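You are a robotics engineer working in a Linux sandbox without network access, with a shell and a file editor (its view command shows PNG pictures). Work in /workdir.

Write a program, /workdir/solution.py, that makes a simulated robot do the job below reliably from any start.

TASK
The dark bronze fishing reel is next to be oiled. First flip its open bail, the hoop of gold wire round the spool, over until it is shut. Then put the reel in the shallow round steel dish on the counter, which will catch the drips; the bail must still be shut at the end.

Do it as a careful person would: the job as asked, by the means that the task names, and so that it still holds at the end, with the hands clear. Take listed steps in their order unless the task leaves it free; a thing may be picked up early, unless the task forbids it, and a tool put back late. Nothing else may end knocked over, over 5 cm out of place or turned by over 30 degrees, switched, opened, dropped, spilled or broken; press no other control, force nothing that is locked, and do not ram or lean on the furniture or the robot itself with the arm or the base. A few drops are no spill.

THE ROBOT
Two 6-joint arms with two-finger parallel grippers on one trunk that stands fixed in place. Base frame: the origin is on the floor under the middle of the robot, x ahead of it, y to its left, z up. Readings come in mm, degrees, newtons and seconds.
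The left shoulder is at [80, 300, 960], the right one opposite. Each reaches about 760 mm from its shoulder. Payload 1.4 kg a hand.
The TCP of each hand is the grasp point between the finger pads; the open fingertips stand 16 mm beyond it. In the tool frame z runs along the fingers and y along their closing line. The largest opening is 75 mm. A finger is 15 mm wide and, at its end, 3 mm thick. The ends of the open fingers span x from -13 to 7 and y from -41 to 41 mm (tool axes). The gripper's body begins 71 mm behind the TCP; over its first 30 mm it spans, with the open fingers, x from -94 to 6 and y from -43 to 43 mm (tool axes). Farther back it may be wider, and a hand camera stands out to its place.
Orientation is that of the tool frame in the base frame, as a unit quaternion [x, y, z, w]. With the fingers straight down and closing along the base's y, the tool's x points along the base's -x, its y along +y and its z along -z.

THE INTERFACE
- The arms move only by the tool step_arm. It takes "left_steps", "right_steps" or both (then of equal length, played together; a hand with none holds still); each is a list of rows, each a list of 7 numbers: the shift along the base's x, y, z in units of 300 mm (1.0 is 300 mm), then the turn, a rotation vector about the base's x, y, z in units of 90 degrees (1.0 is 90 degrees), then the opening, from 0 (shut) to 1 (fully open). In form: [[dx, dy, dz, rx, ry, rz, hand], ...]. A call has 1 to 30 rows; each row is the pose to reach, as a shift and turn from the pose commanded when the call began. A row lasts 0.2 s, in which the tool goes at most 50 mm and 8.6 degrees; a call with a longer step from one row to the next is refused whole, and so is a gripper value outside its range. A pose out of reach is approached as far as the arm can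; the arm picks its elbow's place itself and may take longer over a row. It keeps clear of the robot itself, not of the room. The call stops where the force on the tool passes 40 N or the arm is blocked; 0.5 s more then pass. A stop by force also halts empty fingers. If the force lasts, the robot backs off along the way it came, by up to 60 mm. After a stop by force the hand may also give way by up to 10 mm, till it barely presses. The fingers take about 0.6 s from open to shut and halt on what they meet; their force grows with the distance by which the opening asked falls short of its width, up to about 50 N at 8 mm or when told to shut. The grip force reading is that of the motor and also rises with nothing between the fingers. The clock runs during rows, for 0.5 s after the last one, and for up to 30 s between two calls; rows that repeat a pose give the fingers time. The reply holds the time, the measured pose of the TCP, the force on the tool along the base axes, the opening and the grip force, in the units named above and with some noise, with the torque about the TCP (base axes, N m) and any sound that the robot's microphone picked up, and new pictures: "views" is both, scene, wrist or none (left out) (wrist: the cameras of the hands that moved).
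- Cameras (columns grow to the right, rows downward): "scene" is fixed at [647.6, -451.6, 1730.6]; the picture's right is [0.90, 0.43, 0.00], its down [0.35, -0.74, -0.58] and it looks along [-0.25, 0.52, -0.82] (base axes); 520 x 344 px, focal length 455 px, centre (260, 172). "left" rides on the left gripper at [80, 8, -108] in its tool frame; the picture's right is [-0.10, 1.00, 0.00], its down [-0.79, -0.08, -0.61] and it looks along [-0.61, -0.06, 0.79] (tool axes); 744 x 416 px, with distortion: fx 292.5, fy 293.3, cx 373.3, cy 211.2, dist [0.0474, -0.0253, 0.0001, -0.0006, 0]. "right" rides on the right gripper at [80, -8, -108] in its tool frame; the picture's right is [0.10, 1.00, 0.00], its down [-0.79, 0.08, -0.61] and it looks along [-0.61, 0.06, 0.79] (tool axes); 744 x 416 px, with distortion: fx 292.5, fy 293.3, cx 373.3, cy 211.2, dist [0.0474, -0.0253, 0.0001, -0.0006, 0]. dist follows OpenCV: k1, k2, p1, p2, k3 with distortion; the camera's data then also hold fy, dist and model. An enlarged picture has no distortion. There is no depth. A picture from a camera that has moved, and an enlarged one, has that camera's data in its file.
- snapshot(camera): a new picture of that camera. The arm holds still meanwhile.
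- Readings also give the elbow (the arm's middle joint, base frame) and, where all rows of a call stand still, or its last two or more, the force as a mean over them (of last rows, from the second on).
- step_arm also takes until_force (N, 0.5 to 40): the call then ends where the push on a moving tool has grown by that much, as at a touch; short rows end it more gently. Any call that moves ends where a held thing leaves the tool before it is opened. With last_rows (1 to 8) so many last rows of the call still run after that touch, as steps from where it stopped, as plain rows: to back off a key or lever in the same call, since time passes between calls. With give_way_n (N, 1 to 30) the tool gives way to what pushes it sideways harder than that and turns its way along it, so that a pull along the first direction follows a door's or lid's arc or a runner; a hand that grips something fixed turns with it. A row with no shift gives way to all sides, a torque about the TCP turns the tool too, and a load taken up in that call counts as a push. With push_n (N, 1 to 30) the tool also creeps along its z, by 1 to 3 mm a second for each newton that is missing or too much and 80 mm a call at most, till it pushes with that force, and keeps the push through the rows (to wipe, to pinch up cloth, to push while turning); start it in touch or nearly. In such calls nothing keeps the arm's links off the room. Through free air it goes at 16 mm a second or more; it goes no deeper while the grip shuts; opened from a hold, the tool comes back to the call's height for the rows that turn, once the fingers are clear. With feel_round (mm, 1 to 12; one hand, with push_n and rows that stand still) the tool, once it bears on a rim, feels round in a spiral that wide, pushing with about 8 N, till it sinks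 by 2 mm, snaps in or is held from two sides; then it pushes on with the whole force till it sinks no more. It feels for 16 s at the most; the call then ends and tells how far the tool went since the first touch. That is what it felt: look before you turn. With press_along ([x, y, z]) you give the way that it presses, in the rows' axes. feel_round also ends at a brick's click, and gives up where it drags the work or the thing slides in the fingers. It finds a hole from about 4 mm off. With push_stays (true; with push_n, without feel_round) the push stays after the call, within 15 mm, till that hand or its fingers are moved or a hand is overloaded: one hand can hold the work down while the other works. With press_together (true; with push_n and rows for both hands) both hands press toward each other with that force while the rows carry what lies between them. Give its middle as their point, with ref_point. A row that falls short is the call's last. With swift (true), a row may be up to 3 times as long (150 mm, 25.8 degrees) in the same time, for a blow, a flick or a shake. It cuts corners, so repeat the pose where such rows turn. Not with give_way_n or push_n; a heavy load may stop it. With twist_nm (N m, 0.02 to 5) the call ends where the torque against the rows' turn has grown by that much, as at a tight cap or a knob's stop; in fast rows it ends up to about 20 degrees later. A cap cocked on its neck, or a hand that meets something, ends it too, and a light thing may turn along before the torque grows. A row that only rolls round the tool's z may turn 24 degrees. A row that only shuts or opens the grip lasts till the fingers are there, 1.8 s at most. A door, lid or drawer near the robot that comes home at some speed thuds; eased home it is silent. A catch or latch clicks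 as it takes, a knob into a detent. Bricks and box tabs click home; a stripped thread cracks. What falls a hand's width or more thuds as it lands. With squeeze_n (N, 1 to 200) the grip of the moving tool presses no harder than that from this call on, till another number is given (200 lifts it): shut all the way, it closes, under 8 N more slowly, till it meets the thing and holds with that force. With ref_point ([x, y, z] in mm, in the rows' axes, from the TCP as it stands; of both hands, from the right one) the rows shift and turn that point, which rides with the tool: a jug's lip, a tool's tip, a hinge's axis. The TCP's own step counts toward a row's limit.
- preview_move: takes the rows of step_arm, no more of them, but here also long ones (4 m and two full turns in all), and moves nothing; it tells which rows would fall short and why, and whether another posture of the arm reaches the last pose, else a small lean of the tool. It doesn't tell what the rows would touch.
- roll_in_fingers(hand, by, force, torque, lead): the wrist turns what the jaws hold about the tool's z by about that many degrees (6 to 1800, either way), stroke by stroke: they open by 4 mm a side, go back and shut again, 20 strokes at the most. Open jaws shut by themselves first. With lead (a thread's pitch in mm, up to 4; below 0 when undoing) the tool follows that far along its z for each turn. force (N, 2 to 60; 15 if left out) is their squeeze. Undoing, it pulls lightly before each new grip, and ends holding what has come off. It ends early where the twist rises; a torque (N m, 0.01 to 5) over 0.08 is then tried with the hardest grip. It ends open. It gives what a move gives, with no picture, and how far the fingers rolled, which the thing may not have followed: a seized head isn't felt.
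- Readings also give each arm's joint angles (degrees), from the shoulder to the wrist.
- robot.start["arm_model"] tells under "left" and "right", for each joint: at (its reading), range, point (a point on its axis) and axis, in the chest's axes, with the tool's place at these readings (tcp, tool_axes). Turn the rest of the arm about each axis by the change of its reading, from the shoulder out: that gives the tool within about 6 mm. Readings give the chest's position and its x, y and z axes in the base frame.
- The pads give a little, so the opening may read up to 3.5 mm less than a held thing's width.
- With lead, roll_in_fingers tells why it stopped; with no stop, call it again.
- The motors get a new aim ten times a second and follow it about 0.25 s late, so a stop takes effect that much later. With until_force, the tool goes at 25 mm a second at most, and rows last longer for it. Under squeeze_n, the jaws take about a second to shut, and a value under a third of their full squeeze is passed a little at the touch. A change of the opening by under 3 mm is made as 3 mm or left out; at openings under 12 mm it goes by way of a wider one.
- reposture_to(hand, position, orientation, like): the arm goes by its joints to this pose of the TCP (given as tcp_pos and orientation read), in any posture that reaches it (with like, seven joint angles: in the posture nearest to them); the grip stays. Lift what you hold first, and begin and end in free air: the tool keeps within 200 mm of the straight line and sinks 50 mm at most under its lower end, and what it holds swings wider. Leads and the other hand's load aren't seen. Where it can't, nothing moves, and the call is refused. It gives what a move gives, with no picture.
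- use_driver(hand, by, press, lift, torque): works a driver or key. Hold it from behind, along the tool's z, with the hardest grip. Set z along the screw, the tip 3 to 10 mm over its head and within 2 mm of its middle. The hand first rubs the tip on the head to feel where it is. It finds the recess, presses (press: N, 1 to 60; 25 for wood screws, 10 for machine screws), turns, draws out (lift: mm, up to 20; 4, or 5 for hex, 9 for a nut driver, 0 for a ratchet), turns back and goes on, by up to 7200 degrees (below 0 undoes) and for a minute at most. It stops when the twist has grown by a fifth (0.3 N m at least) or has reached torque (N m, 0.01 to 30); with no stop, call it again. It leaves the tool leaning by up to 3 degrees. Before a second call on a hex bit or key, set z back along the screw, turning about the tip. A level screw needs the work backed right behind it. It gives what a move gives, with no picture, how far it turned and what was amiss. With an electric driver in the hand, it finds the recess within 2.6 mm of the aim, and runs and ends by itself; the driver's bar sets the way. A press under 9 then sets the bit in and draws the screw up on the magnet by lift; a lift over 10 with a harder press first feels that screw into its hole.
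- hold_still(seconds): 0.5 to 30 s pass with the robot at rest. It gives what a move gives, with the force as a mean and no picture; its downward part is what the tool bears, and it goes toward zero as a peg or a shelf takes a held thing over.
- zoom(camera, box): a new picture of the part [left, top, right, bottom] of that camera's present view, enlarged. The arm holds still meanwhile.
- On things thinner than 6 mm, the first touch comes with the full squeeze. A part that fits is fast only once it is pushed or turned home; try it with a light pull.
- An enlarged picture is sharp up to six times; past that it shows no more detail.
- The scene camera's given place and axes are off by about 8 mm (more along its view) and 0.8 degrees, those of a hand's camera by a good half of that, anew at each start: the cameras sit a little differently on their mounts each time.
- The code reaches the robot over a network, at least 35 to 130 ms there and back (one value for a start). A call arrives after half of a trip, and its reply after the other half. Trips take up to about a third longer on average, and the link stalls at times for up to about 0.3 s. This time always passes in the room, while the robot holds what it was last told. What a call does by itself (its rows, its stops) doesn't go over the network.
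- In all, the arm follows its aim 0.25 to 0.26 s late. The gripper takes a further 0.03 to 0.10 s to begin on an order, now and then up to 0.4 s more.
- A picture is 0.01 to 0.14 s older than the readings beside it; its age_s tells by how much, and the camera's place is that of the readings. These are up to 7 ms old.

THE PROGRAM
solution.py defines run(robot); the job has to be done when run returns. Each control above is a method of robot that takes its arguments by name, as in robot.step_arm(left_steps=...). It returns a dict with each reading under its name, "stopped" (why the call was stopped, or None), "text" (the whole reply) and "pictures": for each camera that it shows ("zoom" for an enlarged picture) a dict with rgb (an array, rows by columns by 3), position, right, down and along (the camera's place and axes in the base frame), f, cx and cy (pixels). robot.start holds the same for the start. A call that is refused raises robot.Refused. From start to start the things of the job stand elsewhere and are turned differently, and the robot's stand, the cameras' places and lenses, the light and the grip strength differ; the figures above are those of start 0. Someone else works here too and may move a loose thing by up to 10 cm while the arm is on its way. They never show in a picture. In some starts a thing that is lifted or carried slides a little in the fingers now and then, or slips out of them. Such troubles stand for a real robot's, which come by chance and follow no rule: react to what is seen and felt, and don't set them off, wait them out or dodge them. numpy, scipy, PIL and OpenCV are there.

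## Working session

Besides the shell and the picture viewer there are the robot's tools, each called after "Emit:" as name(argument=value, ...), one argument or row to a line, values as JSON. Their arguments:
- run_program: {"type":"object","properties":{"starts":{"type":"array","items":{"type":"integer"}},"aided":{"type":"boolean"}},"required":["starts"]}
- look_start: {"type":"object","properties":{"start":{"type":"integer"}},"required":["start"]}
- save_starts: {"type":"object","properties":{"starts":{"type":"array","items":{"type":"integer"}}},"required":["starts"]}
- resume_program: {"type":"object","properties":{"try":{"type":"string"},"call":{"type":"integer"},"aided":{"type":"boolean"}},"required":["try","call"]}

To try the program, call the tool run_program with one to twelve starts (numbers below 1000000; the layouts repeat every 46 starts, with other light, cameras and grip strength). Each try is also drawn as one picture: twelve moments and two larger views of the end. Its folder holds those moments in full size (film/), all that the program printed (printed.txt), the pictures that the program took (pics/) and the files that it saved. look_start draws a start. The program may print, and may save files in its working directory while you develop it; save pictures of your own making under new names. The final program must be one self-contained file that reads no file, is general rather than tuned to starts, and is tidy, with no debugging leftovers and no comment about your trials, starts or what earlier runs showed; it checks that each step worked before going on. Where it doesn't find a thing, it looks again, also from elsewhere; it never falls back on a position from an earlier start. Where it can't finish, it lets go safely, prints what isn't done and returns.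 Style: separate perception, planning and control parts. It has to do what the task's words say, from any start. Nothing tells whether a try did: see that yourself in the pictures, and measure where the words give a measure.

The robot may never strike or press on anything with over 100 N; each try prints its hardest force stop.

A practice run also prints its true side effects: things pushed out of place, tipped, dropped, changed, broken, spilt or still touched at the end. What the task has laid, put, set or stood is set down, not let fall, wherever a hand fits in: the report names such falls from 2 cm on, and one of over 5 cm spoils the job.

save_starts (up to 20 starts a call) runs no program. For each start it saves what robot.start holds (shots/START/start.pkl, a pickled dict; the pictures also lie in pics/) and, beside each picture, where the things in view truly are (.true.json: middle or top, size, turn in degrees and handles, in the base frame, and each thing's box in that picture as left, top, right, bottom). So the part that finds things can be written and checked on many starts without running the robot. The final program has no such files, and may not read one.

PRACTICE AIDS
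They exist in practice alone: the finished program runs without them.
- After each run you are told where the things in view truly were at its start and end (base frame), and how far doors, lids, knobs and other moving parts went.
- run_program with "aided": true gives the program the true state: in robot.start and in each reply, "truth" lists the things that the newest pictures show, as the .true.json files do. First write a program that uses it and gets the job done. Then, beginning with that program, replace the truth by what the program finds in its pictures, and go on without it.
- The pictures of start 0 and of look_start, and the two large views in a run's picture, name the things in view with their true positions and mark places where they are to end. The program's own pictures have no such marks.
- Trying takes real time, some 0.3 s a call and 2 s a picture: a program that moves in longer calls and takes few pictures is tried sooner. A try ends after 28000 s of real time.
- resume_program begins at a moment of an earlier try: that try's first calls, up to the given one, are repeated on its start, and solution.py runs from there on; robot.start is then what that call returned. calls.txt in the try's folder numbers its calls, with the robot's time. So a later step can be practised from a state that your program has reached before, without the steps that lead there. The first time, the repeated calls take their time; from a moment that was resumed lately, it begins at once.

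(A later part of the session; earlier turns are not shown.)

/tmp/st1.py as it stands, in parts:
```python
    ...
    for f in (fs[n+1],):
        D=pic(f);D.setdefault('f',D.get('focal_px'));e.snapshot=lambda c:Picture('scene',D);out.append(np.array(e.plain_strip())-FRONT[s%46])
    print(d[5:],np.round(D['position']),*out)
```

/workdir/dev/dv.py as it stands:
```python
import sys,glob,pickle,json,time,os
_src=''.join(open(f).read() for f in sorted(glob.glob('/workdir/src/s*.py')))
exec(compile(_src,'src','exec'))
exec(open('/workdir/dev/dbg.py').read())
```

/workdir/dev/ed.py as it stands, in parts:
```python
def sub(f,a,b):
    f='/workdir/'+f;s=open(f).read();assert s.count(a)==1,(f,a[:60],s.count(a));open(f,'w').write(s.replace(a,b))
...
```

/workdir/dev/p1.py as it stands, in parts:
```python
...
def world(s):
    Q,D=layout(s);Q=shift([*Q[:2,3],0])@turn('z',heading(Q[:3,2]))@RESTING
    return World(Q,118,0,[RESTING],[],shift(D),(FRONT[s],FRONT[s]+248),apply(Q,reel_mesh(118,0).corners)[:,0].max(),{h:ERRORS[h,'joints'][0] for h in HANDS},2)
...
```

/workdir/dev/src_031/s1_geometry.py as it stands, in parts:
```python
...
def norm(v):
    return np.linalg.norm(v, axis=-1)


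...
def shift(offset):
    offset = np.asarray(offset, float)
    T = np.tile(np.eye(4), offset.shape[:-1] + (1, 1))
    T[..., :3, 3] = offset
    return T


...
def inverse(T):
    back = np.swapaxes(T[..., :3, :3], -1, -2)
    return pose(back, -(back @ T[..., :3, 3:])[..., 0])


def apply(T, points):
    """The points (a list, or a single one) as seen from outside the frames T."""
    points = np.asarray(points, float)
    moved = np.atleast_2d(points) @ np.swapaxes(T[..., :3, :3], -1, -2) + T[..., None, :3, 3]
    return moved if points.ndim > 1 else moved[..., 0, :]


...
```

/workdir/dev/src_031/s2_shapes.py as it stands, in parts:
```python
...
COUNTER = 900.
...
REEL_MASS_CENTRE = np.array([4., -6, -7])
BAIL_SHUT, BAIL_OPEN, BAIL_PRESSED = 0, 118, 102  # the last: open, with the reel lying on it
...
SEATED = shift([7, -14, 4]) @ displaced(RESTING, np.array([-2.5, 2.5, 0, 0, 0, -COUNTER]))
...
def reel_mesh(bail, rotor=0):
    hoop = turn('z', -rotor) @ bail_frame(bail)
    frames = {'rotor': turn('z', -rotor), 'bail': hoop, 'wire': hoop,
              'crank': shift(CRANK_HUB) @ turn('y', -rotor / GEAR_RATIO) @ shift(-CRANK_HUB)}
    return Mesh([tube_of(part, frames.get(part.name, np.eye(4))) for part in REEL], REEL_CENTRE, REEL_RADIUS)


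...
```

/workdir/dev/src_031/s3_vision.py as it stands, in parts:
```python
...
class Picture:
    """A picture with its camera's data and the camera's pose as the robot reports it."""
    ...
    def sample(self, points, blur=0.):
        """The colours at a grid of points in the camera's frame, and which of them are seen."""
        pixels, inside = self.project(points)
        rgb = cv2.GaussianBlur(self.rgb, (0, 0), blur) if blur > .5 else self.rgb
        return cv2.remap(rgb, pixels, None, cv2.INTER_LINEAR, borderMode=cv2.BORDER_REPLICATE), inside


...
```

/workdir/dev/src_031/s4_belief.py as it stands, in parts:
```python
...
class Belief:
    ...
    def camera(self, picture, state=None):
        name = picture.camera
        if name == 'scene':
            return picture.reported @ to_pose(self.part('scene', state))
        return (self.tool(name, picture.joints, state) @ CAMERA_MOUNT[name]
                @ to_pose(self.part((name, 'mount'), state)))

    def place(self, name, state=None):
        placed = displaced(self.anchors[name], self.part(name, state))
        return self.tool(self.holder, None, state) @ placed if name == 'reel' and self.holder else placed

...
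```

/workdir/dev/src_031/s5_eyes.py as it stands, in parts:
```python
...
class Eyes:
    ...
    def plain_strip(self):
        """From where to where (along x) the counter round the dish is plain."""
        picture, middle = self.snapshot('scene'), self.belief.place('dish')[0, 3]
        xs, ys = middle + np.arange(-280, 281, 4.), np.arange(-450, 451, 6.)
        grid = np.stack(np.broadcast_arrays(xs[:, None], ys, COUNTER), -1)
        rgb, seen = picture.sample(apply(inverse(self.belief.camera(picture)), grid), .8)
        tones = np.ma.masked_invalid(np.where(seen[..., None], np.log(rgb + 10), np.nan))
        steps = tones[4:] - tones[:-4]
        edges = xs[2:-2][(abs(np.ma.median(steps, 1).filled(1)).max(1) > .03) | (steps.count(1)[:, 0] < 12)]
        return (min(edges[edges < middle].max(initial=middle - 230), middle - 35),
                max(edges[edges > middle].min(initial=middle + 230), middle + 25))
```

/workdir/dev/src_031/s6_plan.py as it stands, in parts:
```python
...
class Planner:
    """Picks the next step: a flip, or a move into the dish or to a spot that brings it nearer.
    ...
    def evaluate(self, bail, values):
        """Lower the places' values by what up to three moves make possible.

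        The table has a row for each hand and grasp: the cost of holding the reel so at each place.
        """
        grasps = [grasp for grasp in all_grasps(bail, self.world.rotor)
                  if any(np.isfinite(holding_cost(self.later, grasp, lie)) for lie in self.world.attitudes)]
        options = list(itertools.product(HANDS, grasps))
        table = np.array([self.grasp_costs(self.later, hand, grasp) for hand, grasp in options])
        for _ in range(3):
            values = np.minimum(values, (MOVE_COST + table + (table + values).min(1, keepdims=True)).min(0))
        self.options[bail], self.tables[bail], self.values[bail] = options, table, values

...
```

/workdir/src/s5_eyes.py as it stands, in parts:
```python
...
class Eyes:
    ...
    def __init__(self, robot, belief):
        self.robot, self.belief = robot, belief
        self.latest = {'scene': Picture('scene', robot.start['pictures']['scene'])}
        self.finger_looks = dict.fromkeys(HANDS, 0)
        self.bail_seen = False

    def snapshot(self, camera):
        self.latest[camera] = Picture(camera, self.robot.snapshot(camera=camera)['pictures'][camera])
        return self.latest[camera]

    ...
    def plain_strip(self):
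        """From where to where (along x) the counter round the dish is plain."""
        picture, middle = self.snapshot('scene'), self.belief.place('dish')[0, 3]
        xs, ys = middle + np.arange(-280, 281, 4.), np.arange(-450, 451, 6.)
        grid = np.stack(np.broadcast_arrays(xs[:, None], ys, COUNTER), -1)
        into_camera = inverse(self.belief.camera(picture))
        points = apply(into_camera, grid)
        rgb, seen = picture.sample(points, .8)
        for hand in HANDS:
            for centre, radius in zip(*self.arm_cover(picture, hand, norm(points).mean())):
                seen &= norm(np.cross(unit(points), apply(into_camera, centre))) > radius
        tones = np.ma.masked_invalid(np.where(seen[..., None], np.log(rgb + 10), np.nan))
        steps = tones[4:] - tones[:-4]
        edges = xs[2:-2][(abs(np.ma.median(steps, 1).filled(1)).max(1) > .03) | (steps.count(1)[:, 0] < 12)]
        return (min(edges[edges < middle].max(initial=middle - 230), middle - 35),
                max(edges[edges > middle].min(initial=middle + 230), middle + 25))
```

```bash
cd /workdir; cp dev/src_031/s5_eyes.py src/s5_eyes.py; python3 - <<'E'
exec(open('dev/ed.py').read())
S5='src/s5_eyes.py'
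sub(S5,'''        self.latest = {'scene': Picture('scene', robot.start['pictures']['scene'])}
''','''        self.first_picture = Picture('scene', robot.start['pictures']['scene'])
        self.latest = {'scene': self.first_picture}
''')
sub(S5,'''        """From where to where (along x) the counter round the dish is plain."""
        picture, middle = self.snapshot('scene'), self.belief.place('dish')[0, 3]
''','''        """From where to where (along x) the counter round the dish is plain.

        Two pictures are pooled, in which the arms cover different parts of it.
        """
        middle = self.belief.place('dish')[0, 3]
''')
sub(S5,'''        rgb, seen = picture.sample(apply(inverse(self.belief.camera(picture)), grid), .8)
''','''        samples = [picture.sample(apply(inverse(self.belief.camera(picture)), grid), .8)
                   for picture in (self.first_picture, self.snapshot('scene'))]
        rgb, seen = (np.concatenate(halves, 1) for halves in zip(*samples))
''')
E
sed -i 's/e.snapshot=lambda c:Picture/e.first_picture=Picture("scene",pic(fs[0]));e.snapshot=lambda c:Picture/' /tmp/st1.py; OMP_NUM_THREADS=1 python3 /tmp/st1.py | awk -F'[][]' '{split($4,a," "); if (a[2]-a[1]<232) print}'; dev/mk.sh w0; diff -r src dev/src_031
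```

```text
026_start188 [1052.  -58. 1582.] [ 23.8 219.8]
026_start199 [ 585.  704. 1535.] [ -2.4 146.6]
029_start203 [ 265. -812. 1549.] [ 42.7 259.7]
diff -r src/s5_eyes.py dev/src_031/s5_eyes.py
50,51c50
<         self.first_picture = Picture('scene', robot.start['pictures']['scene'])
<         self.latest = {'scene': self.first_picture}
---
>         self.latest = {'scene': Picture('scene', robot.start['pictures']['scene'])}
230,234c229,230
<         """From where to where (along x) the counter round the dish is plain.
< 
<         Two pictures are pooled, in which the arms cover different parts of it.
<         """
<         middle = self.belief.place('dish')[0, 3]
---
>         """From where to where (along x) the counter round the dish is plain."""
>         picture, middle = self.snapshot('scene'), self.belief.place('dish')[0, 3]
237,239c233
<         samples = [picture.sample(apply(inverse(self.belief.camera(picture)), grid), .8)
<                    for picture in (self.first_picture, self.snapshot('scene'))]
<         rgb, seen = (np.concatenate(halves, 1) for halves in zip(*samples))
---
>         rgb, seen = picture.sample(apply(inverse(self.belief.camera(picture)), grid), .8)
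```

Emit:
run_program(
  starts=[319,320,321,322,323,324,325,326,327,328,329,330],
)

```text
start 319: the program ran to its end; ended at 181 s after 70 calls; force stops 0; side effects: none; picture: runs/032_start319/film.png
truly, at the start (base frame, mm): bronze reel bail middle [594.0, 64.0, 986.0], turned to 118.0 degrees (shut 0.0, open 118.0); bronze reel middle [526.0, 87.0, 949.0], turned -155.0 degrees; parts dish middle [436.0, -127.0, 911.0], turned -161.0 degrees; bronze reel rotor middle [553.0, 59.0, 960.0], turned to -2.8 degrees (shut 0.0, open 360.0); bronze reel crank middle [574.0, 68.0, 917.0], turned to -0.5 degrees (shut 0.0, open 360.0); bronze reel spool middle [565.0, 70.0, 980.0], turned -155.0 degrees; bronze reel drag knob middle [579.0, 82.0, 1002.0], turned -155.0 degrees; bronze reel grip middle [624.0, 92.0, 917.0], turned to 1.6 degrees (shut 0.0, open 360.0)
truly, at the end (base frame, mm): bronze reel bail middle [460.0, -139.0, 1003.0], turned to -0.0 degrees (shut 0.0, open 118.0); bronze reel middle [422.0, -101.0, 951.0], turned -161.0 degrees; parts dish middle [436.0, -127.0, 911.0], turned -161.0 degrees; bronze reel anti-reverse switch middle [445.0, -162.0, 950.0], turned to -22.0 degrees (shut -22.0, open 22.0); bronze reel rotor middle [448.0, -129.0, 963.0], turned to -3.5 degrees (shut 0.0, open 360.0); bronze reel spool middle [461.0, -118.0, 982.0], turned -161.0 degrees; bronze reel drag knob middle [476.0, -105.0, 1003.0], turned -161.0 degrees; bronze reel crank middle [469.0, -124.0, 920.0], turned to -0.7 degrees (shut 0.0, open 360.0)
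truly, parts that move: bronze reel bail turns from 0 (shut) to 118 (open) degrees: 118 at the start, -0 to 118 on the way, -0 at the end; bronze reel rotor turns from 0 (shut) to 360 (open) degrees: -2.8 at the start, -3.6 to -2.8 on the way, -3.5 at the end; bronze reel crank turns from 0 (shut) to 360 (open) degrees: -0.5 at the start, -0.7 to -0.5 on the way, -0.7 at the end; bronze reel grip turns from 0 (shut) to 360 (open) degrees: 1.6 at the start, 1.6 to 11.9 on the way, 9.5 at the end; small silver reel rotor turns from 0 (shut) to 360 (open) degrees: -0 at the start, -0 to -0 on the way, -0 at the end; small silver reel crank turns from 0 (shut) to 360 (open) degrees: -0 at the start, -0 to -0 on the way, -0 at the end; small silver reel bail turns from 0 (shut) to 118 (open) degrees: -0 at the start, -0 to -0 on the way, -0 at the end; small silver reel grip turns from 0 (shut) to 360 (open) degrees: 0 at the start, 0 to 0 on the way, 0 at the end
Done: the bail is shut and the reel lies in the dish.
Fl(74,14) Ll(67,21) calls 70 t 179 cpu 82 fails 0

start 320: the program ran to its end; ended at 250 s after 107 calls; force stops 0; side effects: none; picture: runs/032_start320/film.png
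truly, at the start (base frame, mm): bronze reel bail middle [658.0, 68.0, 986.0], turned to 118.0 degrees (shut 0.0, open 118.0); bronze reel middle [666.0, 140.0, 949.0], turned 127.0 degrees; parts dish middle [554.0, -44.0, 911.0], turned 25.0 degrees
truly, at the end (base frame, mm): bronze reel bail middle [525.0, -62.0, 1003.0], turned to -0.0 degrees (shut 0.0, open 118.0); bronze reel middle [577.0, -46.0, 951.0], turned 82.0 degrees; parts dish middle [554.0, -44.0, 911.0], turned 25.0 degrees
truly, parts that move: bronze reel bail turns from 0 (shut) to 118 (open) degrees: 118 at the start, -0 to 118 on the way, -0 at the end; bronze reel rotor turns from 0 (shut) to 360 (open) degrees: -2.8 at the start, -3.5 to -2.8 on the way, -3.1 at the end; bronze reel anti-reverse switch turns from -22 (shut) to 22 (open) degrees: -22 at the start, -22 to -22 on the way, -22 at the end; bronze reel crank turns from 0 (shut) to 360 (open) degrees: -0.5 at the start, -0.7 to -0.5 on the way, -0.6 at the end; bronze reel grip turns from 0 (shut) to 360 (open) degrees: 1.7 at the start, 1.7 to 3.4 on the way, 3.4 at the end; medium silver reel rotor turns from 0 (shut) to 360 (open) degrees: -0 at the start, -0 to -0 on the way, -0 at the end; medium silver reel bail turns from 0 (shut) to 118 (open) degrees: -0 at the start, -0 to -0 on the way, -0 at the end; small silver reel rotor turns from 0 (shut) to 360 (open) degrees: -0 at the start, -0 to -0 on the way, -0 at the end
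Done: the bail is shut and the reel lies in the dish.
Tl(179,17) Fr(-35,7) Lr(-64,40) calls 107 t 248 cpu 119 fails 1

start 321: the program ran to its end; ended at 225 s after 105 calls; force stops 0; side effects: none; picture: runs/032_start321/film.png
truly, at the start (base frame, mm): bronze reel bail middle [589.0, 135.0, 987.0], turned to 118.0 degrees (shut 0.0, open 118.0); bronze reel middle [658.0, 158.0, 949.0], turned 63.0 degrees; parts dish middle [696.0, -87.0, 911.0], turned 113.0 degrees; bronze reel crank middle [608.0, 143.0, 917.0], turned to -0.3 degrees (shut 0.0, open 360.0); bronze reel grip middle [583.0, 94.0, 917.0], turned to 1.9 degrees (shut 0.0, open 360.0); bronze reel spool middle [616.0, 147.0, 980.0], turned 63.0 degrees; bronze reel drag knob middle [613.0, 129.0, 1002.0], turned 63.0 degrees
truly, at the end (base frame, mm): bronze reel bail middle [661.0, -97.0, 1003.0], turned to -0.0 degrees (shut 0.0, open 118.0); bronze reel middle [715.0, -92.0, 951.0], turned 70.0 degrees; parts dish middle [695.0, -87.0, 911.0], turned 114.0 degrees
truly, parts that move: bronze reel bail turns from 0 (shut) to 118 (open) degrees: 118 at the start, -0 to 118 on the way, -0 at the end; bronze reel crank turns from 0 (shut) to 360 (open) degrees: -0.3 at the start, -0.7 to -0.3 on the way, -0.7 at the end; bronze reel grip turns from 0 (shut) to 360 (open) degrees: 1.9 at the start, 1.9 to 6 on the way, 6 at the end; bronze reel rotor turns from 0 (shut) to 360 (open) degrees: -1.7 at the start, -3.6 to -1.7 on the way, -3.5 at the end; bronze reel anti-reverse switch turns from -22 (shut) to 22 (open) degrees: -22 at the start, -22 to -22 on the way, -22 at the end; medium silver reel rotor turns from 0 (shut) to 360 (open) degrees: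 -0 at the start, -0 to -0 on the way, -0 at the end; large silver reel bail turns from 0 (shut) to 118 (open) degrees: -0 at the start, -0 to -0 on the way, -0 at the end; small silver reel rotor turns from 0 (shut) to 360 (open) degrees: -0 at the start, -0 to -0 on the way, -0 at the end
Done: the bail is shut and the reel lies in the dish.
Fr(-40,11) Lr(-64,18) calls 105 t 223 cpu 84 fails 11

start 322: the program ran to its end; ended at 296 s after 117 calls; force stops 0; side effects: none; picture: runs/032_start322/film.png
truly, at the start (base frame, mm): bronze reel bail middle [572.0, -12.0, 987.0], turned to 118.0 degrees (shut 0.0, open 118.0); bronze reel middle [568.0, 61.0, 949.0], turned 137.0 degrees; parts dish middle [553.0, -107.0, 911.0], turned 4.0 degrees; bronze reel rotor middle [553.0, 25.0, 960.0], turned to -1.8 degrees (shut 0.0, open 360.0); bronze reel crank middle [569.0, 8.0, 917.0], turned to -0.3 degrees (shut 0.0, open 360.0); bronze reel grip middle [609.0, -29.0, 917.0], turned to 2.0 degrees (shut 0.0, open 360.0); bronze reel spool middle [567.0, 18.0, 980.0], turned 137.0 degrees; bronze reel drag knob middle [584.0, 10.0, 1002.0], turned 137.0 degrees
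truly, at the end (base frame, mm): bronze reel bail middle [521.0, -95.0, 1004.0], turned to -0.0 degrees (shut 0.0, open 118.0); bronze reel middle [564.0, -125.0, 951.0], turned 32.0 degrees; parts dish middle [551.0, -108.0, 911.0], turned 4.0 degrees; bronze reel drag knob middle [511.0, -132.0, 1004.0], turned 32.0 degrees; bronze reel grip middle [467.0, -144.0, 918.0], turned to 13.5 degrees (shut 0.0, open 360.0); bronze reel spool middle [522.0, -117.0, 982.0], turned 32.0 degrees
truly, parts that move: bronze reel bail turns from 0 (shut) to 118 (open) degrees: 118 at the start, -0 to 118 on the way, -0 at the end; bronze reel rotor turns from 0 (shut) to 360 (open) degrees: -1.8 at the start, -1.8 to 4.4 on the way, 1.2 at the end; bronze reel crank turns from 0 (shut) to 360 (open) degrees: -0.3 at the start, -0.3 to 0.8 on the way, 0.2 at the end; bronze reel grip turns from 0 (shut) to 360 (open) degrees: 2 at the start, 2 to 14.2 on the way, 13.5 at the end; bronze reel anti-reverse switch turns from -22 (shut) to 22 (open) degrees: -22 at the start, -22 to -22 on the way, -22 at the end; medium silver reel rotor turns from 0 (shut) to 360 (open) degrees: -0 at the start, -0 to -0 on the way, -0 at the end; large silver reel bail turns from 0 (shut) to 118 (open) degrees: -0 at the start, -0 to -0 on the way, -0 at the end; large silver reel rotor turns from 0 (shut) to 360 (open) degrees: 0 at the start, 0 to 0 on the way, 0 at the end
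Done: the bail is shut and the reel lies in the dish.
Sr(-97,25) Fr(-35,7) Lr(-64,40) calls 117 t 295 cpu 140 fails 1

start 323: the program ran to its end; ended at 175 s after 69 calls; force stops 0; side effects: none; picture: runs/032_start323/film.png
truly, at the start (base frame, mm): bronze reel bail middle [661.0, 131.0, 987.0], turned to 118.0 degrees (shut 0.0, open 118.0); bronze reel middle [588.0, 134.0, 949.0], turned -138.0 degrees; parts dish middle [561.0, -121.0, 911.0], turned -14.0 degrees; bronze reel drag knob middle [641.0, 145.0, 1002.0], turned -138.0 degrees; bronze reel spool middle [631.0, 129.0, 980.0], turned -138.0 degrees; bronze reel rotor middle [622.0, 115.0, 960.0], turned to -1.8 degrees (shut 0.0, open 360.0); bronze reel crank middle [640.0, 130.0, 917.0], turned to -0.3 degrees (shut 0.0, open 360.0); bronze reel anti-reverse switch middle [630.0, 84.0, 944.0], turned to -22.0 degrees (shut -22.0, open 22.0); bronze reel grip middle [681.0, 167.0, 917.0], turned to 1.8 degrees (shut 0.0, open 360.0)
truly, at the end (base frame, mm): bronze reel bail middle [587.0, -125.0, 1004.0], turned to -0.0 degrees (shut 0.0, open 118.0); bronze reel middle [537.0, -103.0, 951.0], turned -139.0 degrees; parts dish middle [561.0, -121.0, 911.0], turned -14.0 degrees
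truly, parts that move: bronze reel bail turns from 0 (shut) to 118 (open) degrees: 118 at the start, -0 to 118 on the way, -0 at the end; bronze reel rotor turns from 0 (shut) to 360 (open) degrees: -1.8 at the start, -3.5 to -1.8 on the way, -2.1 at the end; bronze reel crank turns from 0 (shut) to 360 (open) degrees: -0.3 at the start, -0.7 to -0.3 on the way, -0.4 at the end; bronze reel anti-reverse switch turns from -22 (shut) to 22 (open) degrees: -22 at the start, -22 to -22 on the way, -22 at the end; bronze reel grip turns from 0 (shut) to 360 (open) degrees: 1.8 at the start, 1.8 to 9.5 on the way, 7.9 at the end; small silver reel rotor turns from 0 (shut) to 360 (open) degrees: -0 at the start, -0 to -0 on the way, -0 at the end; medium silver reel rotor turns from 0 (shut) to 360 (open) degrees: -0 at the start, -0 to -0 on the way, -0 at the end; small silver reel bail turns from 0 (shut) to 118 (open) degrees: -0 at the start, -0 to -0 on the way, -0 at the end
Done: the bail is shut and the reel lies in the dish.
Fl(63,9) Ll(67,21) calls 69 t 173 cpu 79 fails 0

start 324: the program ran to its end; ended at 145 s after 77 calls; force stops 0; side effects: none; picture: runs/032_start324/film.png
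truly, at the start (base frame, mm): bronze reel bail middle [415.0, 27.0, 987.0], turned to 118.0 degrees (shut 0.0, open 118.0); bronze reel middle [475.0, 67.0, 949.0], turned 78.0 degrees; parts dish middle [396.0, -280.0, 911.0], turned -7.0 degrees; bronze reel anti-reverse switch middle [412.0, 83.0, 944.0], turned to -22.0 degrees (shut -22.0, open 22.0); bronze reel rotor middle [436.0, 62.0, 960.0], turned to -1.8 degrees (shut 0.0, open 360.0); bronze reel spool middle [438.0, 46.0, 980.0], turned 78.0 degrees; bronze reel drag knob middle [439.0, 28.0, 1002.0], turned 78.0 degrees; bronze reel crank middle [430.0, 40.0, 917.0], turned to -0.3 degrees (shut 0.0, open 360.0); bronze reel grip middle [420.0, -14.0, 917.0], turned to 1.9 degrees (shut 0.0, open 360.0)
truly, at the end (base frame, mm): bronze reel bail middle [367.0, -293.0, 1004.0], turned to -0.0 degrees (shut 0.0, open 118.0); bronze reel middle [420.0, -287.0, 951.0], turned 71.0 degrees; parts dish middle [396.0, -281.0, 911.0], turned -7.0 degrees; bronze reel drag knob middle [384.0, -327.0, 1003.0], turned 71.0 degrees; bronze reel spool middle [383.0, -307.0, 982.0], turned 71.0 degrees; bronze reel rotor middle [382.0, -290.0, 963.0], turned to -2.1 degrees (shut 0.0, open 360.0); bronze reel anti-reverse switch middle [358.0, -267.0, 950.0], turned to -22.0 degrees (shut -22.0, open 22.0); bronze reel grip middle [357.0, -362.0, 917.0], turned to 4.7 degrees (shut 0.0, open 360.0); bronze reel crank middle [372.0, -309.0, 920.0], turned to -0.4 degrees (shut 0.0, open 360.0)
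truly, parts that move: bronze reel bail turns from 0 (shut) to 118 (open) degrees: 118 at the start, -0 to 118 on the way, -0 at the end; bronze reel anti-reverse switch turns from -22 (shut) to 22 (open) degrees: -22 at the start, -22 to -22 on the way, -22 at the end; bronze reel rotor turns from 0 (shut) to 360 (open) degrees: -1.8 at the start, -3.5 to -1.8 on the way, -2.1 at the end; bronze reel crank turns from 0 (shut) to 360 (open) degrees: -0.3 at the start, -0.7 to -0.3 on the way, -0.4 at the end; bronze reel grip turns from 0 (shut) to 360 (open) degrees: 1.9 at the start, 1.9 to 4.7 on the way, 4.7 at the end; medium silver reel rotor turns from 0 (shut) to 360 (open) degrees: -0 at the start, -0 to -0 on the way, -0 at the end; medium silver reel crank turns from 0 (shut) to 360 (open) degrees: -0 at the start, -0 to -0 on the way, -0 at the end; small silver reel rotor turns from 0 (shut) to 360 (open) degrees: -0 at the start, -0 to -0 on the way, -0 at the end
Done: the bail is shut and the reel lies in the dish.
Fr(-5,27) Lr(-64,40) calls 77 t 144 cpu 53 fails 0

start 325: the program ran to its end; ended at 238 s after 91 calls; force stops 0; side effects: none; picture: runs/032_start325/film.png
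truly, at the start (base frame, mm): bronze reel bail middle [457.0, -52.0, 987.0], turned to 118.0 degrees (shut 0.0, open 118.0); bronze reel middle [499.0, 7.0, 949.0], turned 100.0 degrees; parts dish middle [412.0, -173.0, 911.0], turned 1.0 degrees; bronze reel anti-reverse switch middle [434.0, -2.0, 944.0], turned to -22.0 degrees (shut -22.0, open 22.0); bronze reel rotor middle [465.0, -12.0, 960.0], turned to 0.7 degrees (shut 0.0, open 360.0); bronze reel spool middle [472.0, -27.0, 980.0], turned 100.0 degrees; bronze reel drag knob middle [480.0, -43.0, 1002.0], turned 100.0 degrees; bronze reel crank middle [467.0, -35.0, 917.0], turned to 0.1 degrees (shut 0.0, open 360.0); bronze reel grip middle [477.0, -89.0, 917.0], turned to 4.2 degrees (shut 0.0, open 360.0)
truly, at the end (base frame, mm): bronze reel bail middle [395.0, -196.0, 1004.0], turned to -0.0 degrees (shut 0.0, open 118.0); bronze reel middle [439.0, -167.0, 951.0], turned 98.0 degrees; parts dish middle [411.0, -172.0, 911.0], turned 0.0 degrees; bronze reel drag knob middle [425.0, -219.0, 1003.0], turned 98.0 degrees; bronze reel spool middle [415.0, -202.0, 982.0], turned 98.0 degrees; bronze reel rotor middle [406.0, -187.0, 963.0], turned to -1.9 degrees (shut 0.0, open 360.0)
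truly, parts that move: bronze reel bail turns from 0 (shut) to 118 (open) degrees: 118 at the start, -0 to 118 on the way, -0 at the end; bronze reel anti-reverse switch turns from -22 (shut) to 22 (open) degrees: -22 at the start, -22 to -22 on the way, -22 at the end; bronze reel rotor turns from 0 (shut) to 360 (open) degrees: 0.7 at the start, -2 to 0.7 on the way, -1.9 at the end; bronze reel crank turns from 0 (shut) to 360 (open) degrees: 0.1 at the start, -0.4 to 0.1 on the way, -0.4 at the end; bronze reel grip turns from 0 (shut) to 360 (open) degrees: 4.2 at the start, 4.2 to 7 on the way, 7 at the end; small silver reel rotor turns from 0 (shut) to 360 (open) degrees: -0 at the start, -0 to -0 on the way, -0 at the end; small silver reel bail turns from 0 (shut) to 118 (open) degrees: -0 at the start, -0 to -0 on the way, -0 at the end; small silver reel crank turns from 0 (shut) to 360 (open) degrees: -0 at the start, -0 to -0 on the way, -0 at the end
Done: the bail is shut and the reel lies in the dish.
Fr(-41,11) Lr(-64,40) calls 91 t 238 cpu 123 fails 6

start 326: the program ran to its end; ended at 183 s after 78 calls; force stops 0; side effects: none; picture: runs/032_start326/film.png
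truly, at the start (base frame, mm): bronze reel bail middle [484.0, 181.0, 987.0], turned to 118.0 degrees (shut 0.0, open 118.0); bronze reel middle [441.0, 123.0, 949.0], turned -82.0 degrees; parts dish middle [475.0, -256.0, 911.0], turned -94.0 degrees; bronze reel grip middle [466.0, 218.0, 917.0], turned to 2.0 degrees (shut 0.0, open 360.0); bronze reel crank middle [474.0, 164.0, 917.0], turned to -0.4 degrees (shut 0.0, open 360.0); bronze reel drag knob middle [462.0, 173.0, 1002.0], turned -82.0 degrees; bronze reel spool middle [469.0, 156.0, 980.0], turned -82.0 degrees; bronze reel rotor middle [476.0, 141.0, 960.0], turned to -1.9 degrees (shut 0.0, open 360.0)
truly, at the end (base frame, mm): bronze reel bail middle [496.0, -240.0, 1003.0], turned to -0.0 degrees (shut 0.0, open 118.0); bronze reel middle [443.0, -253.0, 951.0], turned -102.0 degrees; parts dish middle [475.0, -257.0, 911.0], turned -95.0 degrees; bronze reel drag knob middle [474.0, -209.0, 1003.0], turned -102.0 degrees; bronze reel spool middle [478.0, -228.0, 982.0], turned -102.0 degrees; bronze reel rotor middle [481.0, -245.0, 963.0], turned to -3.5 degrees (shut 0.0, open 360.0); bronze reel crank middle [488.0, -225.0, 920.0], turned to -0.7 degrees (shut 0.0, open 360.0); bronze reel grip middle [496.0, -170.0, 917.0], turned to 3.6 degrees (shut 0.0, open 360.0)
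truly, parts that move: bronze reel bail turns from 0 (shut) to 118 (open) degrees: 118 at the start, -0 to 118 on the way, -0 at the end; bronze reel grip turns from 0 (shut) to 360 (open) degrees: 2 at the start, 2 to 3.7 on the way, 3.6 at the end; bronze reel crank turns from 0 (shut) to 360 (open) degrees: -0.4 at the start, -0.7 to -0.4 on the way, -0.7 at the end; bronze reel rotor turns from 0 (shut) to 360 (open) degrees: -1.9 at the start, -3.5 to -1.9 on the way, -3.5 at the end; small silver reel rotor turns from 0 (shut) to 360 (open) degrees: -0 at the start, -0 to -0 on the way, -0 at the end; small silver reel crank turns from 0 (shut) to 360 (open) degrees: -0 at the start, -0 to -0 on the way, -0 at the end; small silver reel bail turns from 0 (shut) to 118 (open) degrees: -0 at the start, -0 to -0 on the way, -0 at the end; small silver reel grip turns from 0 (shut) to 360 (open) degrees: 0 at the start, 0 to 0 on the way, 0 at the end
Done: the bail is shut and the reel lies in the dish.
Fl(17,17) Ll(55,31) calls 78 t 181 cpu 81 fails 0

start 327: the program ran to its end; ended at 242 s after 106 calls; force stops 0; side effects: none; picture: runs/032_start327/film.png
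truly, at the start (base frame, mm): bronze reel bail middle [619.0, 208.0, 986.0], turned to 118.0 degrees (shut 0.0, open 118.0); bronze reel middle [565.0, 257.0, 949.0], turned -177.0 degrees; parts dish middle [497.0, -113.0, 911.0], turned -122.0 degrees; bronze reel rotor middle [580.0, 220.0, 960.0], turned to -2.8 degrees (shut 0.0, open 360.0); bronze reel crank middle [603.0, 220.0, 917.0], turned to -0.5 degrees (shut 0.0, open 360.0); bronze reel spool middle [595.0, 226.0, 980.0], turned -177.0 degrees; bronze reel drag knob middle [613.0, 232.0, 1002.0], turned -177.0 degrees; bronze reel grip middle [657.0, 223.0, 917.0], turned to 1.9 degrees (shut 0.0, open 360.0)
truly, at the end (base frame, mm): bronze reel bail middle [526.0, -112.0, 1003.0], turned to -0.0 degrees (shut 0.0, open 118.0); bronze reel middle [473.0, -99.0, 951.0], turned -129.0 degrees; parts dish middle [497.0, -113.0, 911.0], turned -122.0 degrees
truly, parts that move: bronze reel bail turns from 0 (shut) to 118 (open) degrees: 118 at the start, -0 to 118 on the way, -0 at the end; bronze reel rotor turns from 0 (shut) to 360 (open) degrees: -2.8 at the start, -3.5 to -2.3 on the way, -3.2 at the end; bronze reel crank turns from 0 (shut) to 360 (open) degrees: -0.5 at the start, -0.7 to -0.4 on the way, -0.6 at the end; bronze reel grip turns from 0 (shut) to 360 (open) degrees: 1.9 at the start, 1.3 to 12.6 on the way, 12.5 at the end; bronze reel anti-reverse switch turns from -22 (shut) to 22 (open) degrees: -22 at the start, -22 to -22 on the way, -22 at the end; small silver reel rotor turns from 0 (shut) to 360 (open) degrees: -0 at the start, -0 to -0 on the way, -0 at the end; small silver reel bail turns from 0 (shut) to 118 (open) degrees: -0 at the start, -0 to -0 on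 the way, -0 at the end; small silver reel grip turns from 0 (shut) to 360 (open) degrees: 0 at the start, 0 to 0 on the way, 0 at the end
Done: the bail is shut and the reel lies in the dish.
Tl(132,15) Fl(49,6) Ll(61,37) calls 106 t 240 cpu 106 fails 0

start 328: the program ran to its end; ended at 190 s after 72 calls; force stops 0; side effects: none; picture: runs/032_start328/film.png
truly, at the start (base frame, mm): bronze reel bail middle [470.0, 205.0, 987.0], turned to 118.0 degrees (shut 0.0, open 118.0); bronze reel middle [496.0, 137.0, 949.0], turned -24.0 degrees; parts dish middle [518.0, -303.0, 911.0], turned -107.0 degrees; bronze reel grip middle [429.0, 209.0, 917.0], turned to 1.9 degrees (shut 0.0, open 360.0); bronze reel drag knob middle [465.0, 181.0, 1002.0], turned -24.0 degrees; bronze reel spool middle [483.0, 178.0, 980.0], turned -24.0 degrees; bronze reel crank middle [479.0, 187.0, 917.0], turned to -0.3 degrees (shut 0.0, open 360.0); bronze reel rotor middle [500.0, 176.0, 960.0], turned to -1.7 degrees (shut 0.0, open 360.0)
truly, at the end (base frame, mm): bronze reel bail middle [512.0, -275.0, 1003.0], turned to -0.0 degrees (shut 0.0, open 118.0); bronze reel middle [497.0, -327.0, 951.0], turned -41.0 degrees; parts dish middle [518.0, -303.0, 911.0], turned -107.0 degrees; bronze reel drag knob middle [474.0, -279.0, 1003.0], turned -41.0 degrees; bronze reel spool middle [493.0, -285.0, 982.0], turned -41.0 degrees; bronze reel rotor middle [509.0, -290.0, 963.0], turned to -3.5 degrees (shut 0.0, open 360.0); bronze reel grip middle [451.0, -241.0, 917.0], turned to 3.0 degrees (shut 0.0, open 360.0); bronze reel crank middle [494.0, -274.0, 920.0], turned to -0.7 degrees (shut 0.0, open 360.0); bronze reel anti-reverse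 switch middle [539.0, -277.0, 950.0], turned to -22.0 degrees (shut -22.0, open 22.0)
truly, parts that move: bronze reel bail turns from 0 (shut) to 118 (open) degrees: 118 at the start, -0 to 118 on the way, -0 at the end; bronze reel grip turns from 0 (shut) to 360 (open) degrees: 1.9 at the start, 1.9 to 3.5 on the way, 3 at the end; bronze reel crank turns from 0 (shut) to 360 (open) degrees: -0.3 at the start, -0.7 to -0.3 on the way, -0.7 at the end; bronze reel rotor turns from 0 (shut) to 360 (open) degrees: -1.7 at the start, -3.6 to -1.7 on the way, -3.5 at the end; bronze reel anti-reverse switch turns from -22 (shut) to 22 (open) degrees: -22 at the start, -22 to -22 on the way, -22 at the end; large silver reel bail turns from 0 (shut) to 118 (open) degrees: -0 at the start, -0 to -0 on the way, -0 at the end; medium silver reel rotor turns from 0 (shut) to 360 (open) degrees: -0 at the start, -0 to -0 on the way, -0 at the end; medium silver reel bail turns from 0 (shut) to 118 (open) degrees: -0 at the start, -0 to -0 on the way, -0 at the end
Done: the bail is shut and the reel lies in the dish.
Fr(28,5) Lr(55,31) calls 72 t 188 cpu 86 fails 0

start 329: the program ran to its end; ended at 306 s after 123 calls; force stops 0; side effects: none; picture: runs/032_start329/film.png
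truly, at the start (base frame, mm): bronze reel bail middle [620.0, 174.0, 987.0], turned to 118.0 degrees (shut 0.0, open 118.0); bronze reel middle [556.0, 209.0, 949.0], turned -164.0 degrees; parts dish middle [434.0, -278.0, 911.0], turned 171.0 degrees; bronze reel rotor middle [579.0, 177.0, 960.0], turned to -1.8 degrees (shut 0.0, open 360.0); bronze reel spool middle [593.0, 185.0, 980.0], turned -164.0 degrees; bronze reel drag knob middle [608.0, 195.0, 1002.0], turned -164.0 degrees; bronze reel crank middle [601.0, 182.0, 917.0], turned to -0.3 degrees (shut 0.0, open 360.0); bronze reel grip middle [654.0, 197.0, 917.0], turned to 1.9 degrees (shut 0.0, open 360.0)
truly, at the end (base frame, mm): bronze reel bail middle [452.0, -258.0, 1003.0], turned to -0.0 degrees (shut 0.0, open 118.0); bronze reel middle [403.0, -282.0, 951.0], turned -90.0 degrees; parts dish middle [434.0, -278.0, 911.0], turned 171.0 degrees; bronze reel drag knob middle [425.0, -232.0, 1003.0], turned -90.0 degrees; bronze reel spool middle [432.0, -250.0, 982.0], turned -90.0 degrees; bronze reel rotor middle [438.0, -266.0, 963.0], turned to -3.4 degrees (shut 0.0, open 360.0); bronze reel anti-reverse switch middle [469.0, -280.0, 950.0], turned to -22.0 degrees (shut -22.0, open 22.0); bronze reel crank middle [441.0, -245.0, 920.0], turned to -0.6 degrees (shut 0.0, open 360.0); bronze reel grip middle [438.0, -190.0, 917.0], turned to 8.5 degrees (shut 0.0, open 360.0)
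truly, parts that move: bronze reel bail turns from 0 (shut) to 118 (open) degrees: 118 at the start, -0 to 118 on the way, -0 at the end; bronze reel rotor turns from 0 (shut) to 360 (open) degrees: -1.8 at the start, -3.5 to -1.8 on the way, -3.4 at the end; bronze reel crank turns from 0 (shut) to 360 (open) degrees: -0.3 at the start, -0.7 to -0.3 on the way, -0.6 at the end; bronze reel grip turns from 0 (shut) to 360 (open) degrees: 1.9 at the start, 0.7 to 9.7 on the way, 8.5 at the end; small silver reel rotor turns from 0 (shut) to 360 (open) degrees: -0 at the start, -0 to -0 on the way, -0 at the end; small silver reel bail turns from 0 (shut) to 118 (open) degrees: -0 at the start, -0 to -0 on the way, -0 at the end; small silver reel crank turns from 0 (shut) to 360 (open) degrees: -0 at the start, -0 to -0 on the way, -0 at the end; small silver reel grip turns from 0 (shut) to 360 (open) degrees: 0 at the start, 0 to 0 on the way, 0 at the end
Done: the bail is shut and the reel lies in the dish.
Tr(163,18) Fl(-2,13) Lr(61,37) calls 123 t 304 cpu 135 fails 0

start 330: the program ran to its end; ended at 175 s after 69 calls; force stops 0; side effects: none; picture: runs/032_start330/film.png
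truly, at the start (base frame, mm): bronze reel bail middle [492.0, -33.0, 987.0], turned to 118.0 degrees (shut 0.0, open 118.0); bronze reel middle [562.0, -52.0, 949.0], turned 29.0 degrees; parts dish middle [538.0, -252.0, 911.0], turned -49.0 degrees; bronze reel anti-reverse switch middle [532.0, 6.0, 944.0], turned to -22.0 degrees (shut -22.0, open 22.0); bronze reel rotor middle [533.0, -26.0, 960.0], turned to -2.0 degrees (shut 0.0, open 360.0); bronze reel spool middle [521.0, -38.0, 980.0], turned 29.0 degrees; bronze reel drag knob middle [508.0, -51.0, 1002.0], turned 29.0 degrees; bronze reel crank middle [512.0, -36.0, 917.0], turned to -0.4 degrees (shut 0.0, open 360.0); bronze reel grip middle [464.0, -63.0, 917.0], turned to 2.7 degrees (shut 0.0, open 360.0)
truly, at the end (base frame, mm): bronze reel bail middle [508.0, -236.0, 1003.0], turned to -0.0 degrees (shut 0.0, open 118.0); bronze reel middle [546.0, -276.0, 951.0], turned 19.0 degrees; parts dish middle [538.0, -252.0, 911.0], turned -49.0 degrees; bronze reel drag knob middle [493.0, -271.0, 1004.0], turned 19.0 degrees; bronze reel spool middle [507.0, -258.0, 982.0], turned 19.0 degrees; bronze reel grip middle [448.0, -273.0, 918.0], turned to 3.2 degrees (shut 0.0, open 360.0); bronze reel rotor middle [520.0, -247.0, 963.0], turned to -3.4 degrees (shut 0.0, open 360.0); bronze reel crank middle [499.0, -252.0, 920.0], turned to -0.7 degrees (shut 0.0, open 360.0); bronze reel anti-reverse switch middle [523.0, -214.0, 949.0], turned to -22.0 degrees (shut -22.0, open 22.0)
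truly, parts that move: bronze reel bail turns from 0 (shut) to 118 (open) degrees: 118 at the start, -0 to 118 on the way, -0 at the end; bronze reel anti-reverse switch turns from -22 (shut) to 22 (open) degrees: -22 at the start, -22 to -22 on the way, -22 at the end; bronze reel rotor turns from 0 (shut) to 360 (open) degrees: -2 at the start, -3.7 to -2 on the way, -3.4 at the end; bronze reel crank turns from 0 (shut) to 360 (open) degrees: -0.4 at the start, -0.7 to -0.4 on the way, -0.7 at the end; bronze reel grip turns from 0 (shut) to 360 (open) degrees: 2.7 at the start, 2.7 to 3.2 on the way, 3.2 at the end; large silver reel bail turns from 0 (shut) to 118 (open) degrees: -0 at the start, -0 to -0 on the way, -0 at the end; medium silver reel rotor turns from 0 (shut) to 360 (open) degrees: -0 at the start, -0 to -0 on the way, -0 at the end; large silver reel rotor turns from 0 (shut) to 360 (open) degrees: 0 at the start, 0 to 0 on the way, 0 at the end
Done: the bail is shut and the reel lies in the dish.
Fr(9,18) Lr(0,50) calls 69 t 173 cpu 86 fails 0
```

View /workdir/runs/032_start329/film.png

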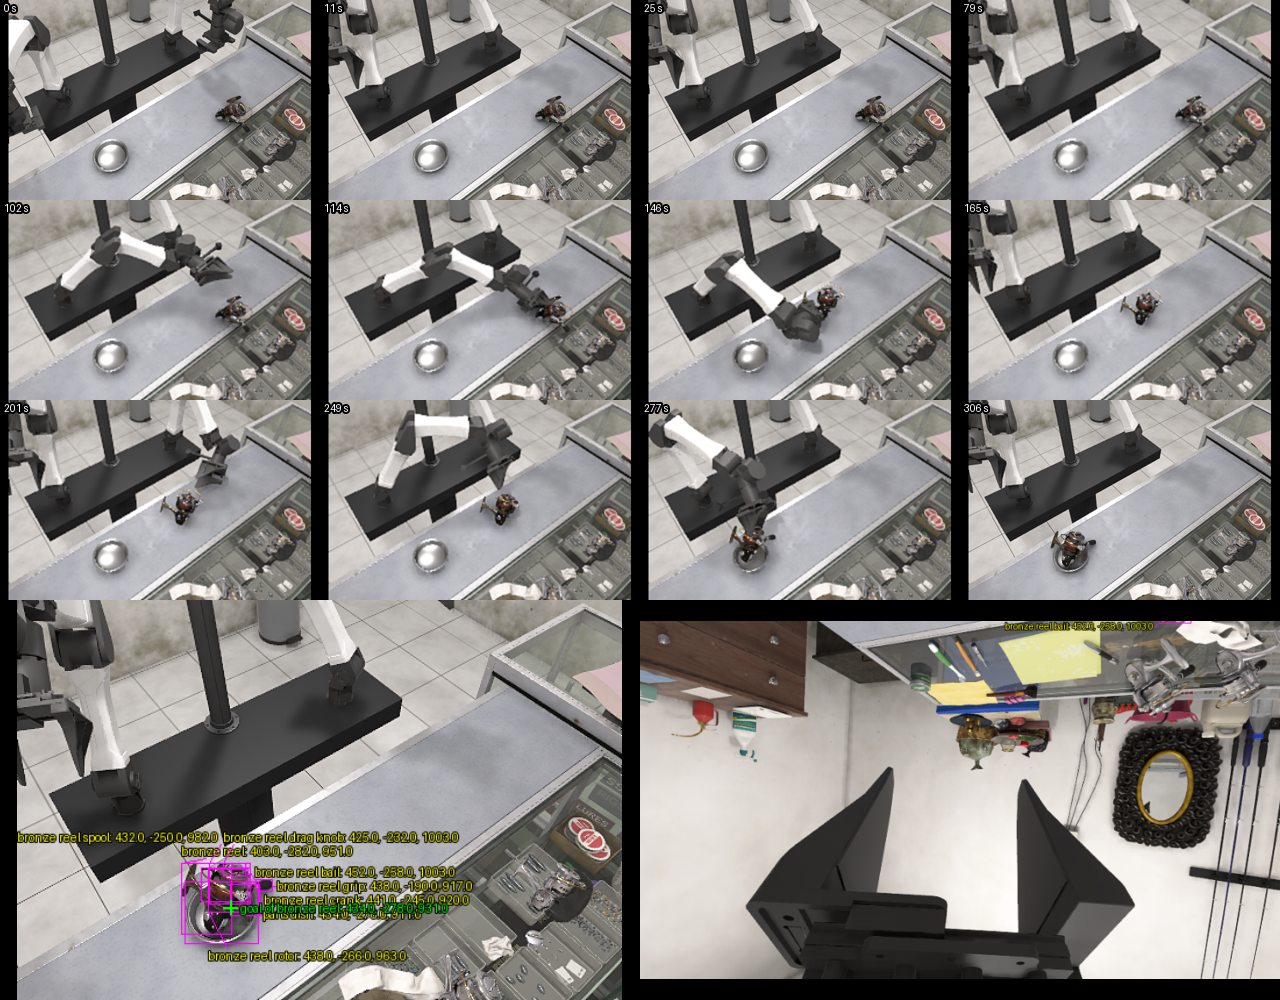

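```bash
cd /workdir; cat > /tmp/o1.py <<'E'
exec(open('/workdir/dev/p1.py').read().split("if __name__")[0])
for s in (0,7,44):
    p=Planner(world(s),0);v=p.values[BAIL_OPEN];print(s,'open-bail value of dish seats: min',v[p.in_dish].min(),'| of counter spots: min',v[~p.in_dish].min())
E
OMP_NUM_THREADS=1 python3 /tmp/o1.py
python3 - <<'E'
exec(open('dev/ed.py').read())
S6='src/s6_plan.py'
sub(S6,'''        The table has a row for each hand and grasp: the cost of holding the reel so at each place.
''','''        The table has a row for each hand and grasp: the cost of holding the reel so at each place.
        The dish is no place for the reel until its bail is shut.
''')
sub(S6,'''        for _ in range(3):
            values = np.minimum''','''        if bail == BAIL_OPEN:
            table[:, self.in_dish] = np.inf
        for _ in range(3):
            values = np.minimum''')
E
OMP_NUM_THREADS=1 python3 /tmp/o1.py; cat dev/p3.py; nproc
```

```text
0 open-bail value of dish seats: min 12.109869315716475 | of counter spots: min 5.229519461643462
7 open-bail value of dish seats: min 12.069365379453394 | of counter spots: min 5.249537921065781
44 open-bail value of dish seats: min 11.727693279453657 | of counter spots: min 5.238685387076019
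0 open-bail value of dish seats: min inf | of counter spots: min 5.229519461643462
7 open-bail value of dish seats: min inf | of counter spots: min 5.249537921065781
44 open-bail value of dish seats: min inf | of counter spots: min 5.238685387076019
exec(open('/workdir/dev/p1.py').read().split("if __name__")[0])
def rest_at(T,att,rng,s=1):
    return shift([*(T[:2,3]+rng.normal(0,4*s,2)),0])@turn('z',heading(T[:3,2])-heading(att[:3,2])+rng.normal(0,2.5*s))@att
def trial(s,seed,mode):
    rng=np.random.default_rng([s,seed]);w=world(s)
    w=w._replace(offsets={h:rng.normal(*ERRORS[h,'joints']) for h in HANDS},reel=rest_at(w.reel,RESTING,rng))
    tag=''
    if 'm' in mode:
        while True:
            d=rng.uniform(-100,100,2)
            if 40<norm(d)<100 and w.reel[0,3]+d[0]>w.strip[0]+40 and w.reel[0,3]+d[0]<w.strip[1]+30 and norm(w.reel[:2,3]+d-w.dish[:2,3])>140: break
        w=w._replace(reel=shift([*d,0])@w.reel)
    if 'r' in mode: w=w._replace(rotor=int(rng.uniform(-180,180)))
    if 't' in mode:
        att=TOPPLED[rng.integers(len(TOPPLED))];p=[np.clip(w.reel[0,3]-50,w.strip[0]+70,w.strip[1]-20),w.reel[1,3],0]
        att=raised(att,-gap_to_counter(apply(att,np.concatenate([c for n,c in reel_mesh(0,w.rotor).tubes if n not in('bail','wire')])),0))
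        w=w._replace(reel=shift(p)@turn('z',rng.uniform(0,360))@att,attitudes=[RESTING,att],bail=int(rng.choice([0,118])));tag='roll%d b%d '%(heading(-att[2,:3]),w.bail)
    w=w._replace(farthest=max(w.farthest,apply(w.reel,reel_mesh(118,0).corners)[:,0].max()))
    out=['%d: %d,%d,%d r%d %s'%(s,*w.reel[:2,3],heading(w.reel[:3,2]),w.rotor,tag)];setbacks=0;n=0
    while n<9:
        c,st=Planner(w._replace(leeway=min(5,2+setbacks)),setbacks).next_step()
        if st is None or not np.isfinite(c):
            out.append('none');setbacks+=1
            if setbacks>2: break
            continue
        n+=1;out.append(describe(w,st).split('->')[0])
        if isinstance(st,Flip): w=w._replace(bail=0);continue
        tool=raised(w.reel@st.grasp.pose,30);held=w._replace(reel=tool@to_pose(rng.normal(0,[2.5,2.5,2.5,2,1,2]))@inverse(st.grasp.pose),leeway=5)
        carry=Planner(held,setbacks).carry_in_hand(st.hand,tool,st.grasp)
        if carry is None: out.append('putdown');setbacks+=1;continue
        if carry.into_dish: return True,n,setbacks,' '.join(out)
        up=angle_between(carry.target[2,:3],RESTING[2,:3])<5
        w=w._replace(visited=w.visited+[carry.target],reel=rest_at(carry.target,RESTING if up else w.attitudes[1],rng),attitudes=[RESTING] if up else w.attitudes);out[-1]+='>%d,%d,%d'%(*w.reel[:2,3],heading(w.reel[:3,2]))
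    return False,n,setbacks,' '.join(out)
if __name__=='__main__':
    from multiprocessing import Pool
    all_strokes(0);all_grasps(0,0);all_grasps(118,0)
    jobs=[(s,k,sys.argv[3] if len(sys.argv)>3 else '') for s in eval(sys.argv[1]) for k in eval(sys.argv[2])]
    with Pool(2) as p: res=p.starmap(trial,jobs,1)
    for r in res:
        if not r[0] or r[2] or r[1]>3 or len(sys.argv)>4: print('OK ' if r[0] else 'BAD',r[3][:190])
    print(sum(r[0] for r in res),'of',len(res),'steps',np.mean([r[1] for r in res]),'setbacks',sum(r[2] for r in res))
2
```

```bash
cd /workdir; ls -t dev | head -80 | tr '\n' ' '; grep -l -i "SEATED\|seat" dev/*.py /tmp/*.py 2>/dev/null | tr '\n' ' '; cat > /tmp/se1.py <<'E'
exec(open('/workdir/dev/dv.py').read())
m=reel_mesh(0,0);T=shift([0,0,COUNTER])@SEATED
for n in dict.fromkeys(m.names):
    P=apply(T,m.points[m.names==n]);i=P[:,2].argmin();r=norm(P[:,:2]);rim=P[(r>54)&(r<61)]
    print(n,'lowest',P[i]-[0,0,COUNTER],'r %.0f'%r[i],'r range %.0f %.0f'%(r.min(),r.max()),'lowest over rim',(rim[:,2].min()-COUNTER).round(1) if len(rim) else None)
print('com',apply(T,REEL_MASS_CENTRE))
E
python3 /tmp/se1.py; ls runs/032_start324/pics | tail -8; ls runs/032_start324/film
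```

```text
src_031 src_030 src_028 w0.py v9.py w1.py k2.py src_025 p4.py p3.py p1.py t18.py src_024 t17.py t16.py t15.py k1.py d5.py l1.py ed.py src_022 c1.py d4.py d3.py d2.py d1.py x3.py t14.py t13.py t12.py mk.sh p2.py s6_old.py t10.py t4.py t11.py t9.py t8.py t2.py t7.py x2.py x0.py t6.py sim.py t5.py t3.py servo2.py servo.py x1.py t1.py dbg.py dv.py top.py lay.py errfit.py fing.py err.py vis.py model0.py fit1.pkl model1.py bundle.py fit0.pkl rect.py e3.py lib.py sheet.py e2.py g.py e1.py frame.py mont.py dev/t15.py /tmp/b1.py /tmp/o1.py body lowest [-26.8 -11.    6. ] r 29 r range 0 48 lowest over rim None
stem lowest [ 4.4 74.7 18.5] r 75 r range 9 79 lowest over rim 25.8
foot lowest [-9.8 76.   0.5] r 77 r range 74 87 lowest over rim None
switch lowest [-11.9 -33.3  45.5] r 35 r range 34 45 lowest over rim None
crank lowest [ 85.5 -40.4   3. ] r 95 r range 4 106 lowest over rim 21.8
rotor lowest [ 11.7 -13.   36.5] r 17 r range 1 57 lowest over rim 73.6
spool lowest [ 31.1 -14.   46. ] r 34 r range 1 66 lowest over rim 76.9
bail lowest [33.1 28.6 69.9] r 44 r range 40 63 lowest over rim 84.1
wire lowest [30.9 30.9 75.8] r 44 r range 3 48 lowest over rim None
com [  7.3 -11.8 951.2]
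074_zoom.json
074_zoom.png
076_zoom.json
076_zoom.png
092_zoom.json
092_zoom.png
093_zoom.json
093_zoom.png
00_0s.png
01_11s.png
02_20s.png
03_23s.png
04_56s.png
05_67s.png
06_74s.png
07_90s.png
08_100s.png
09_122s.png
10_138s.png
11_145s.png
```

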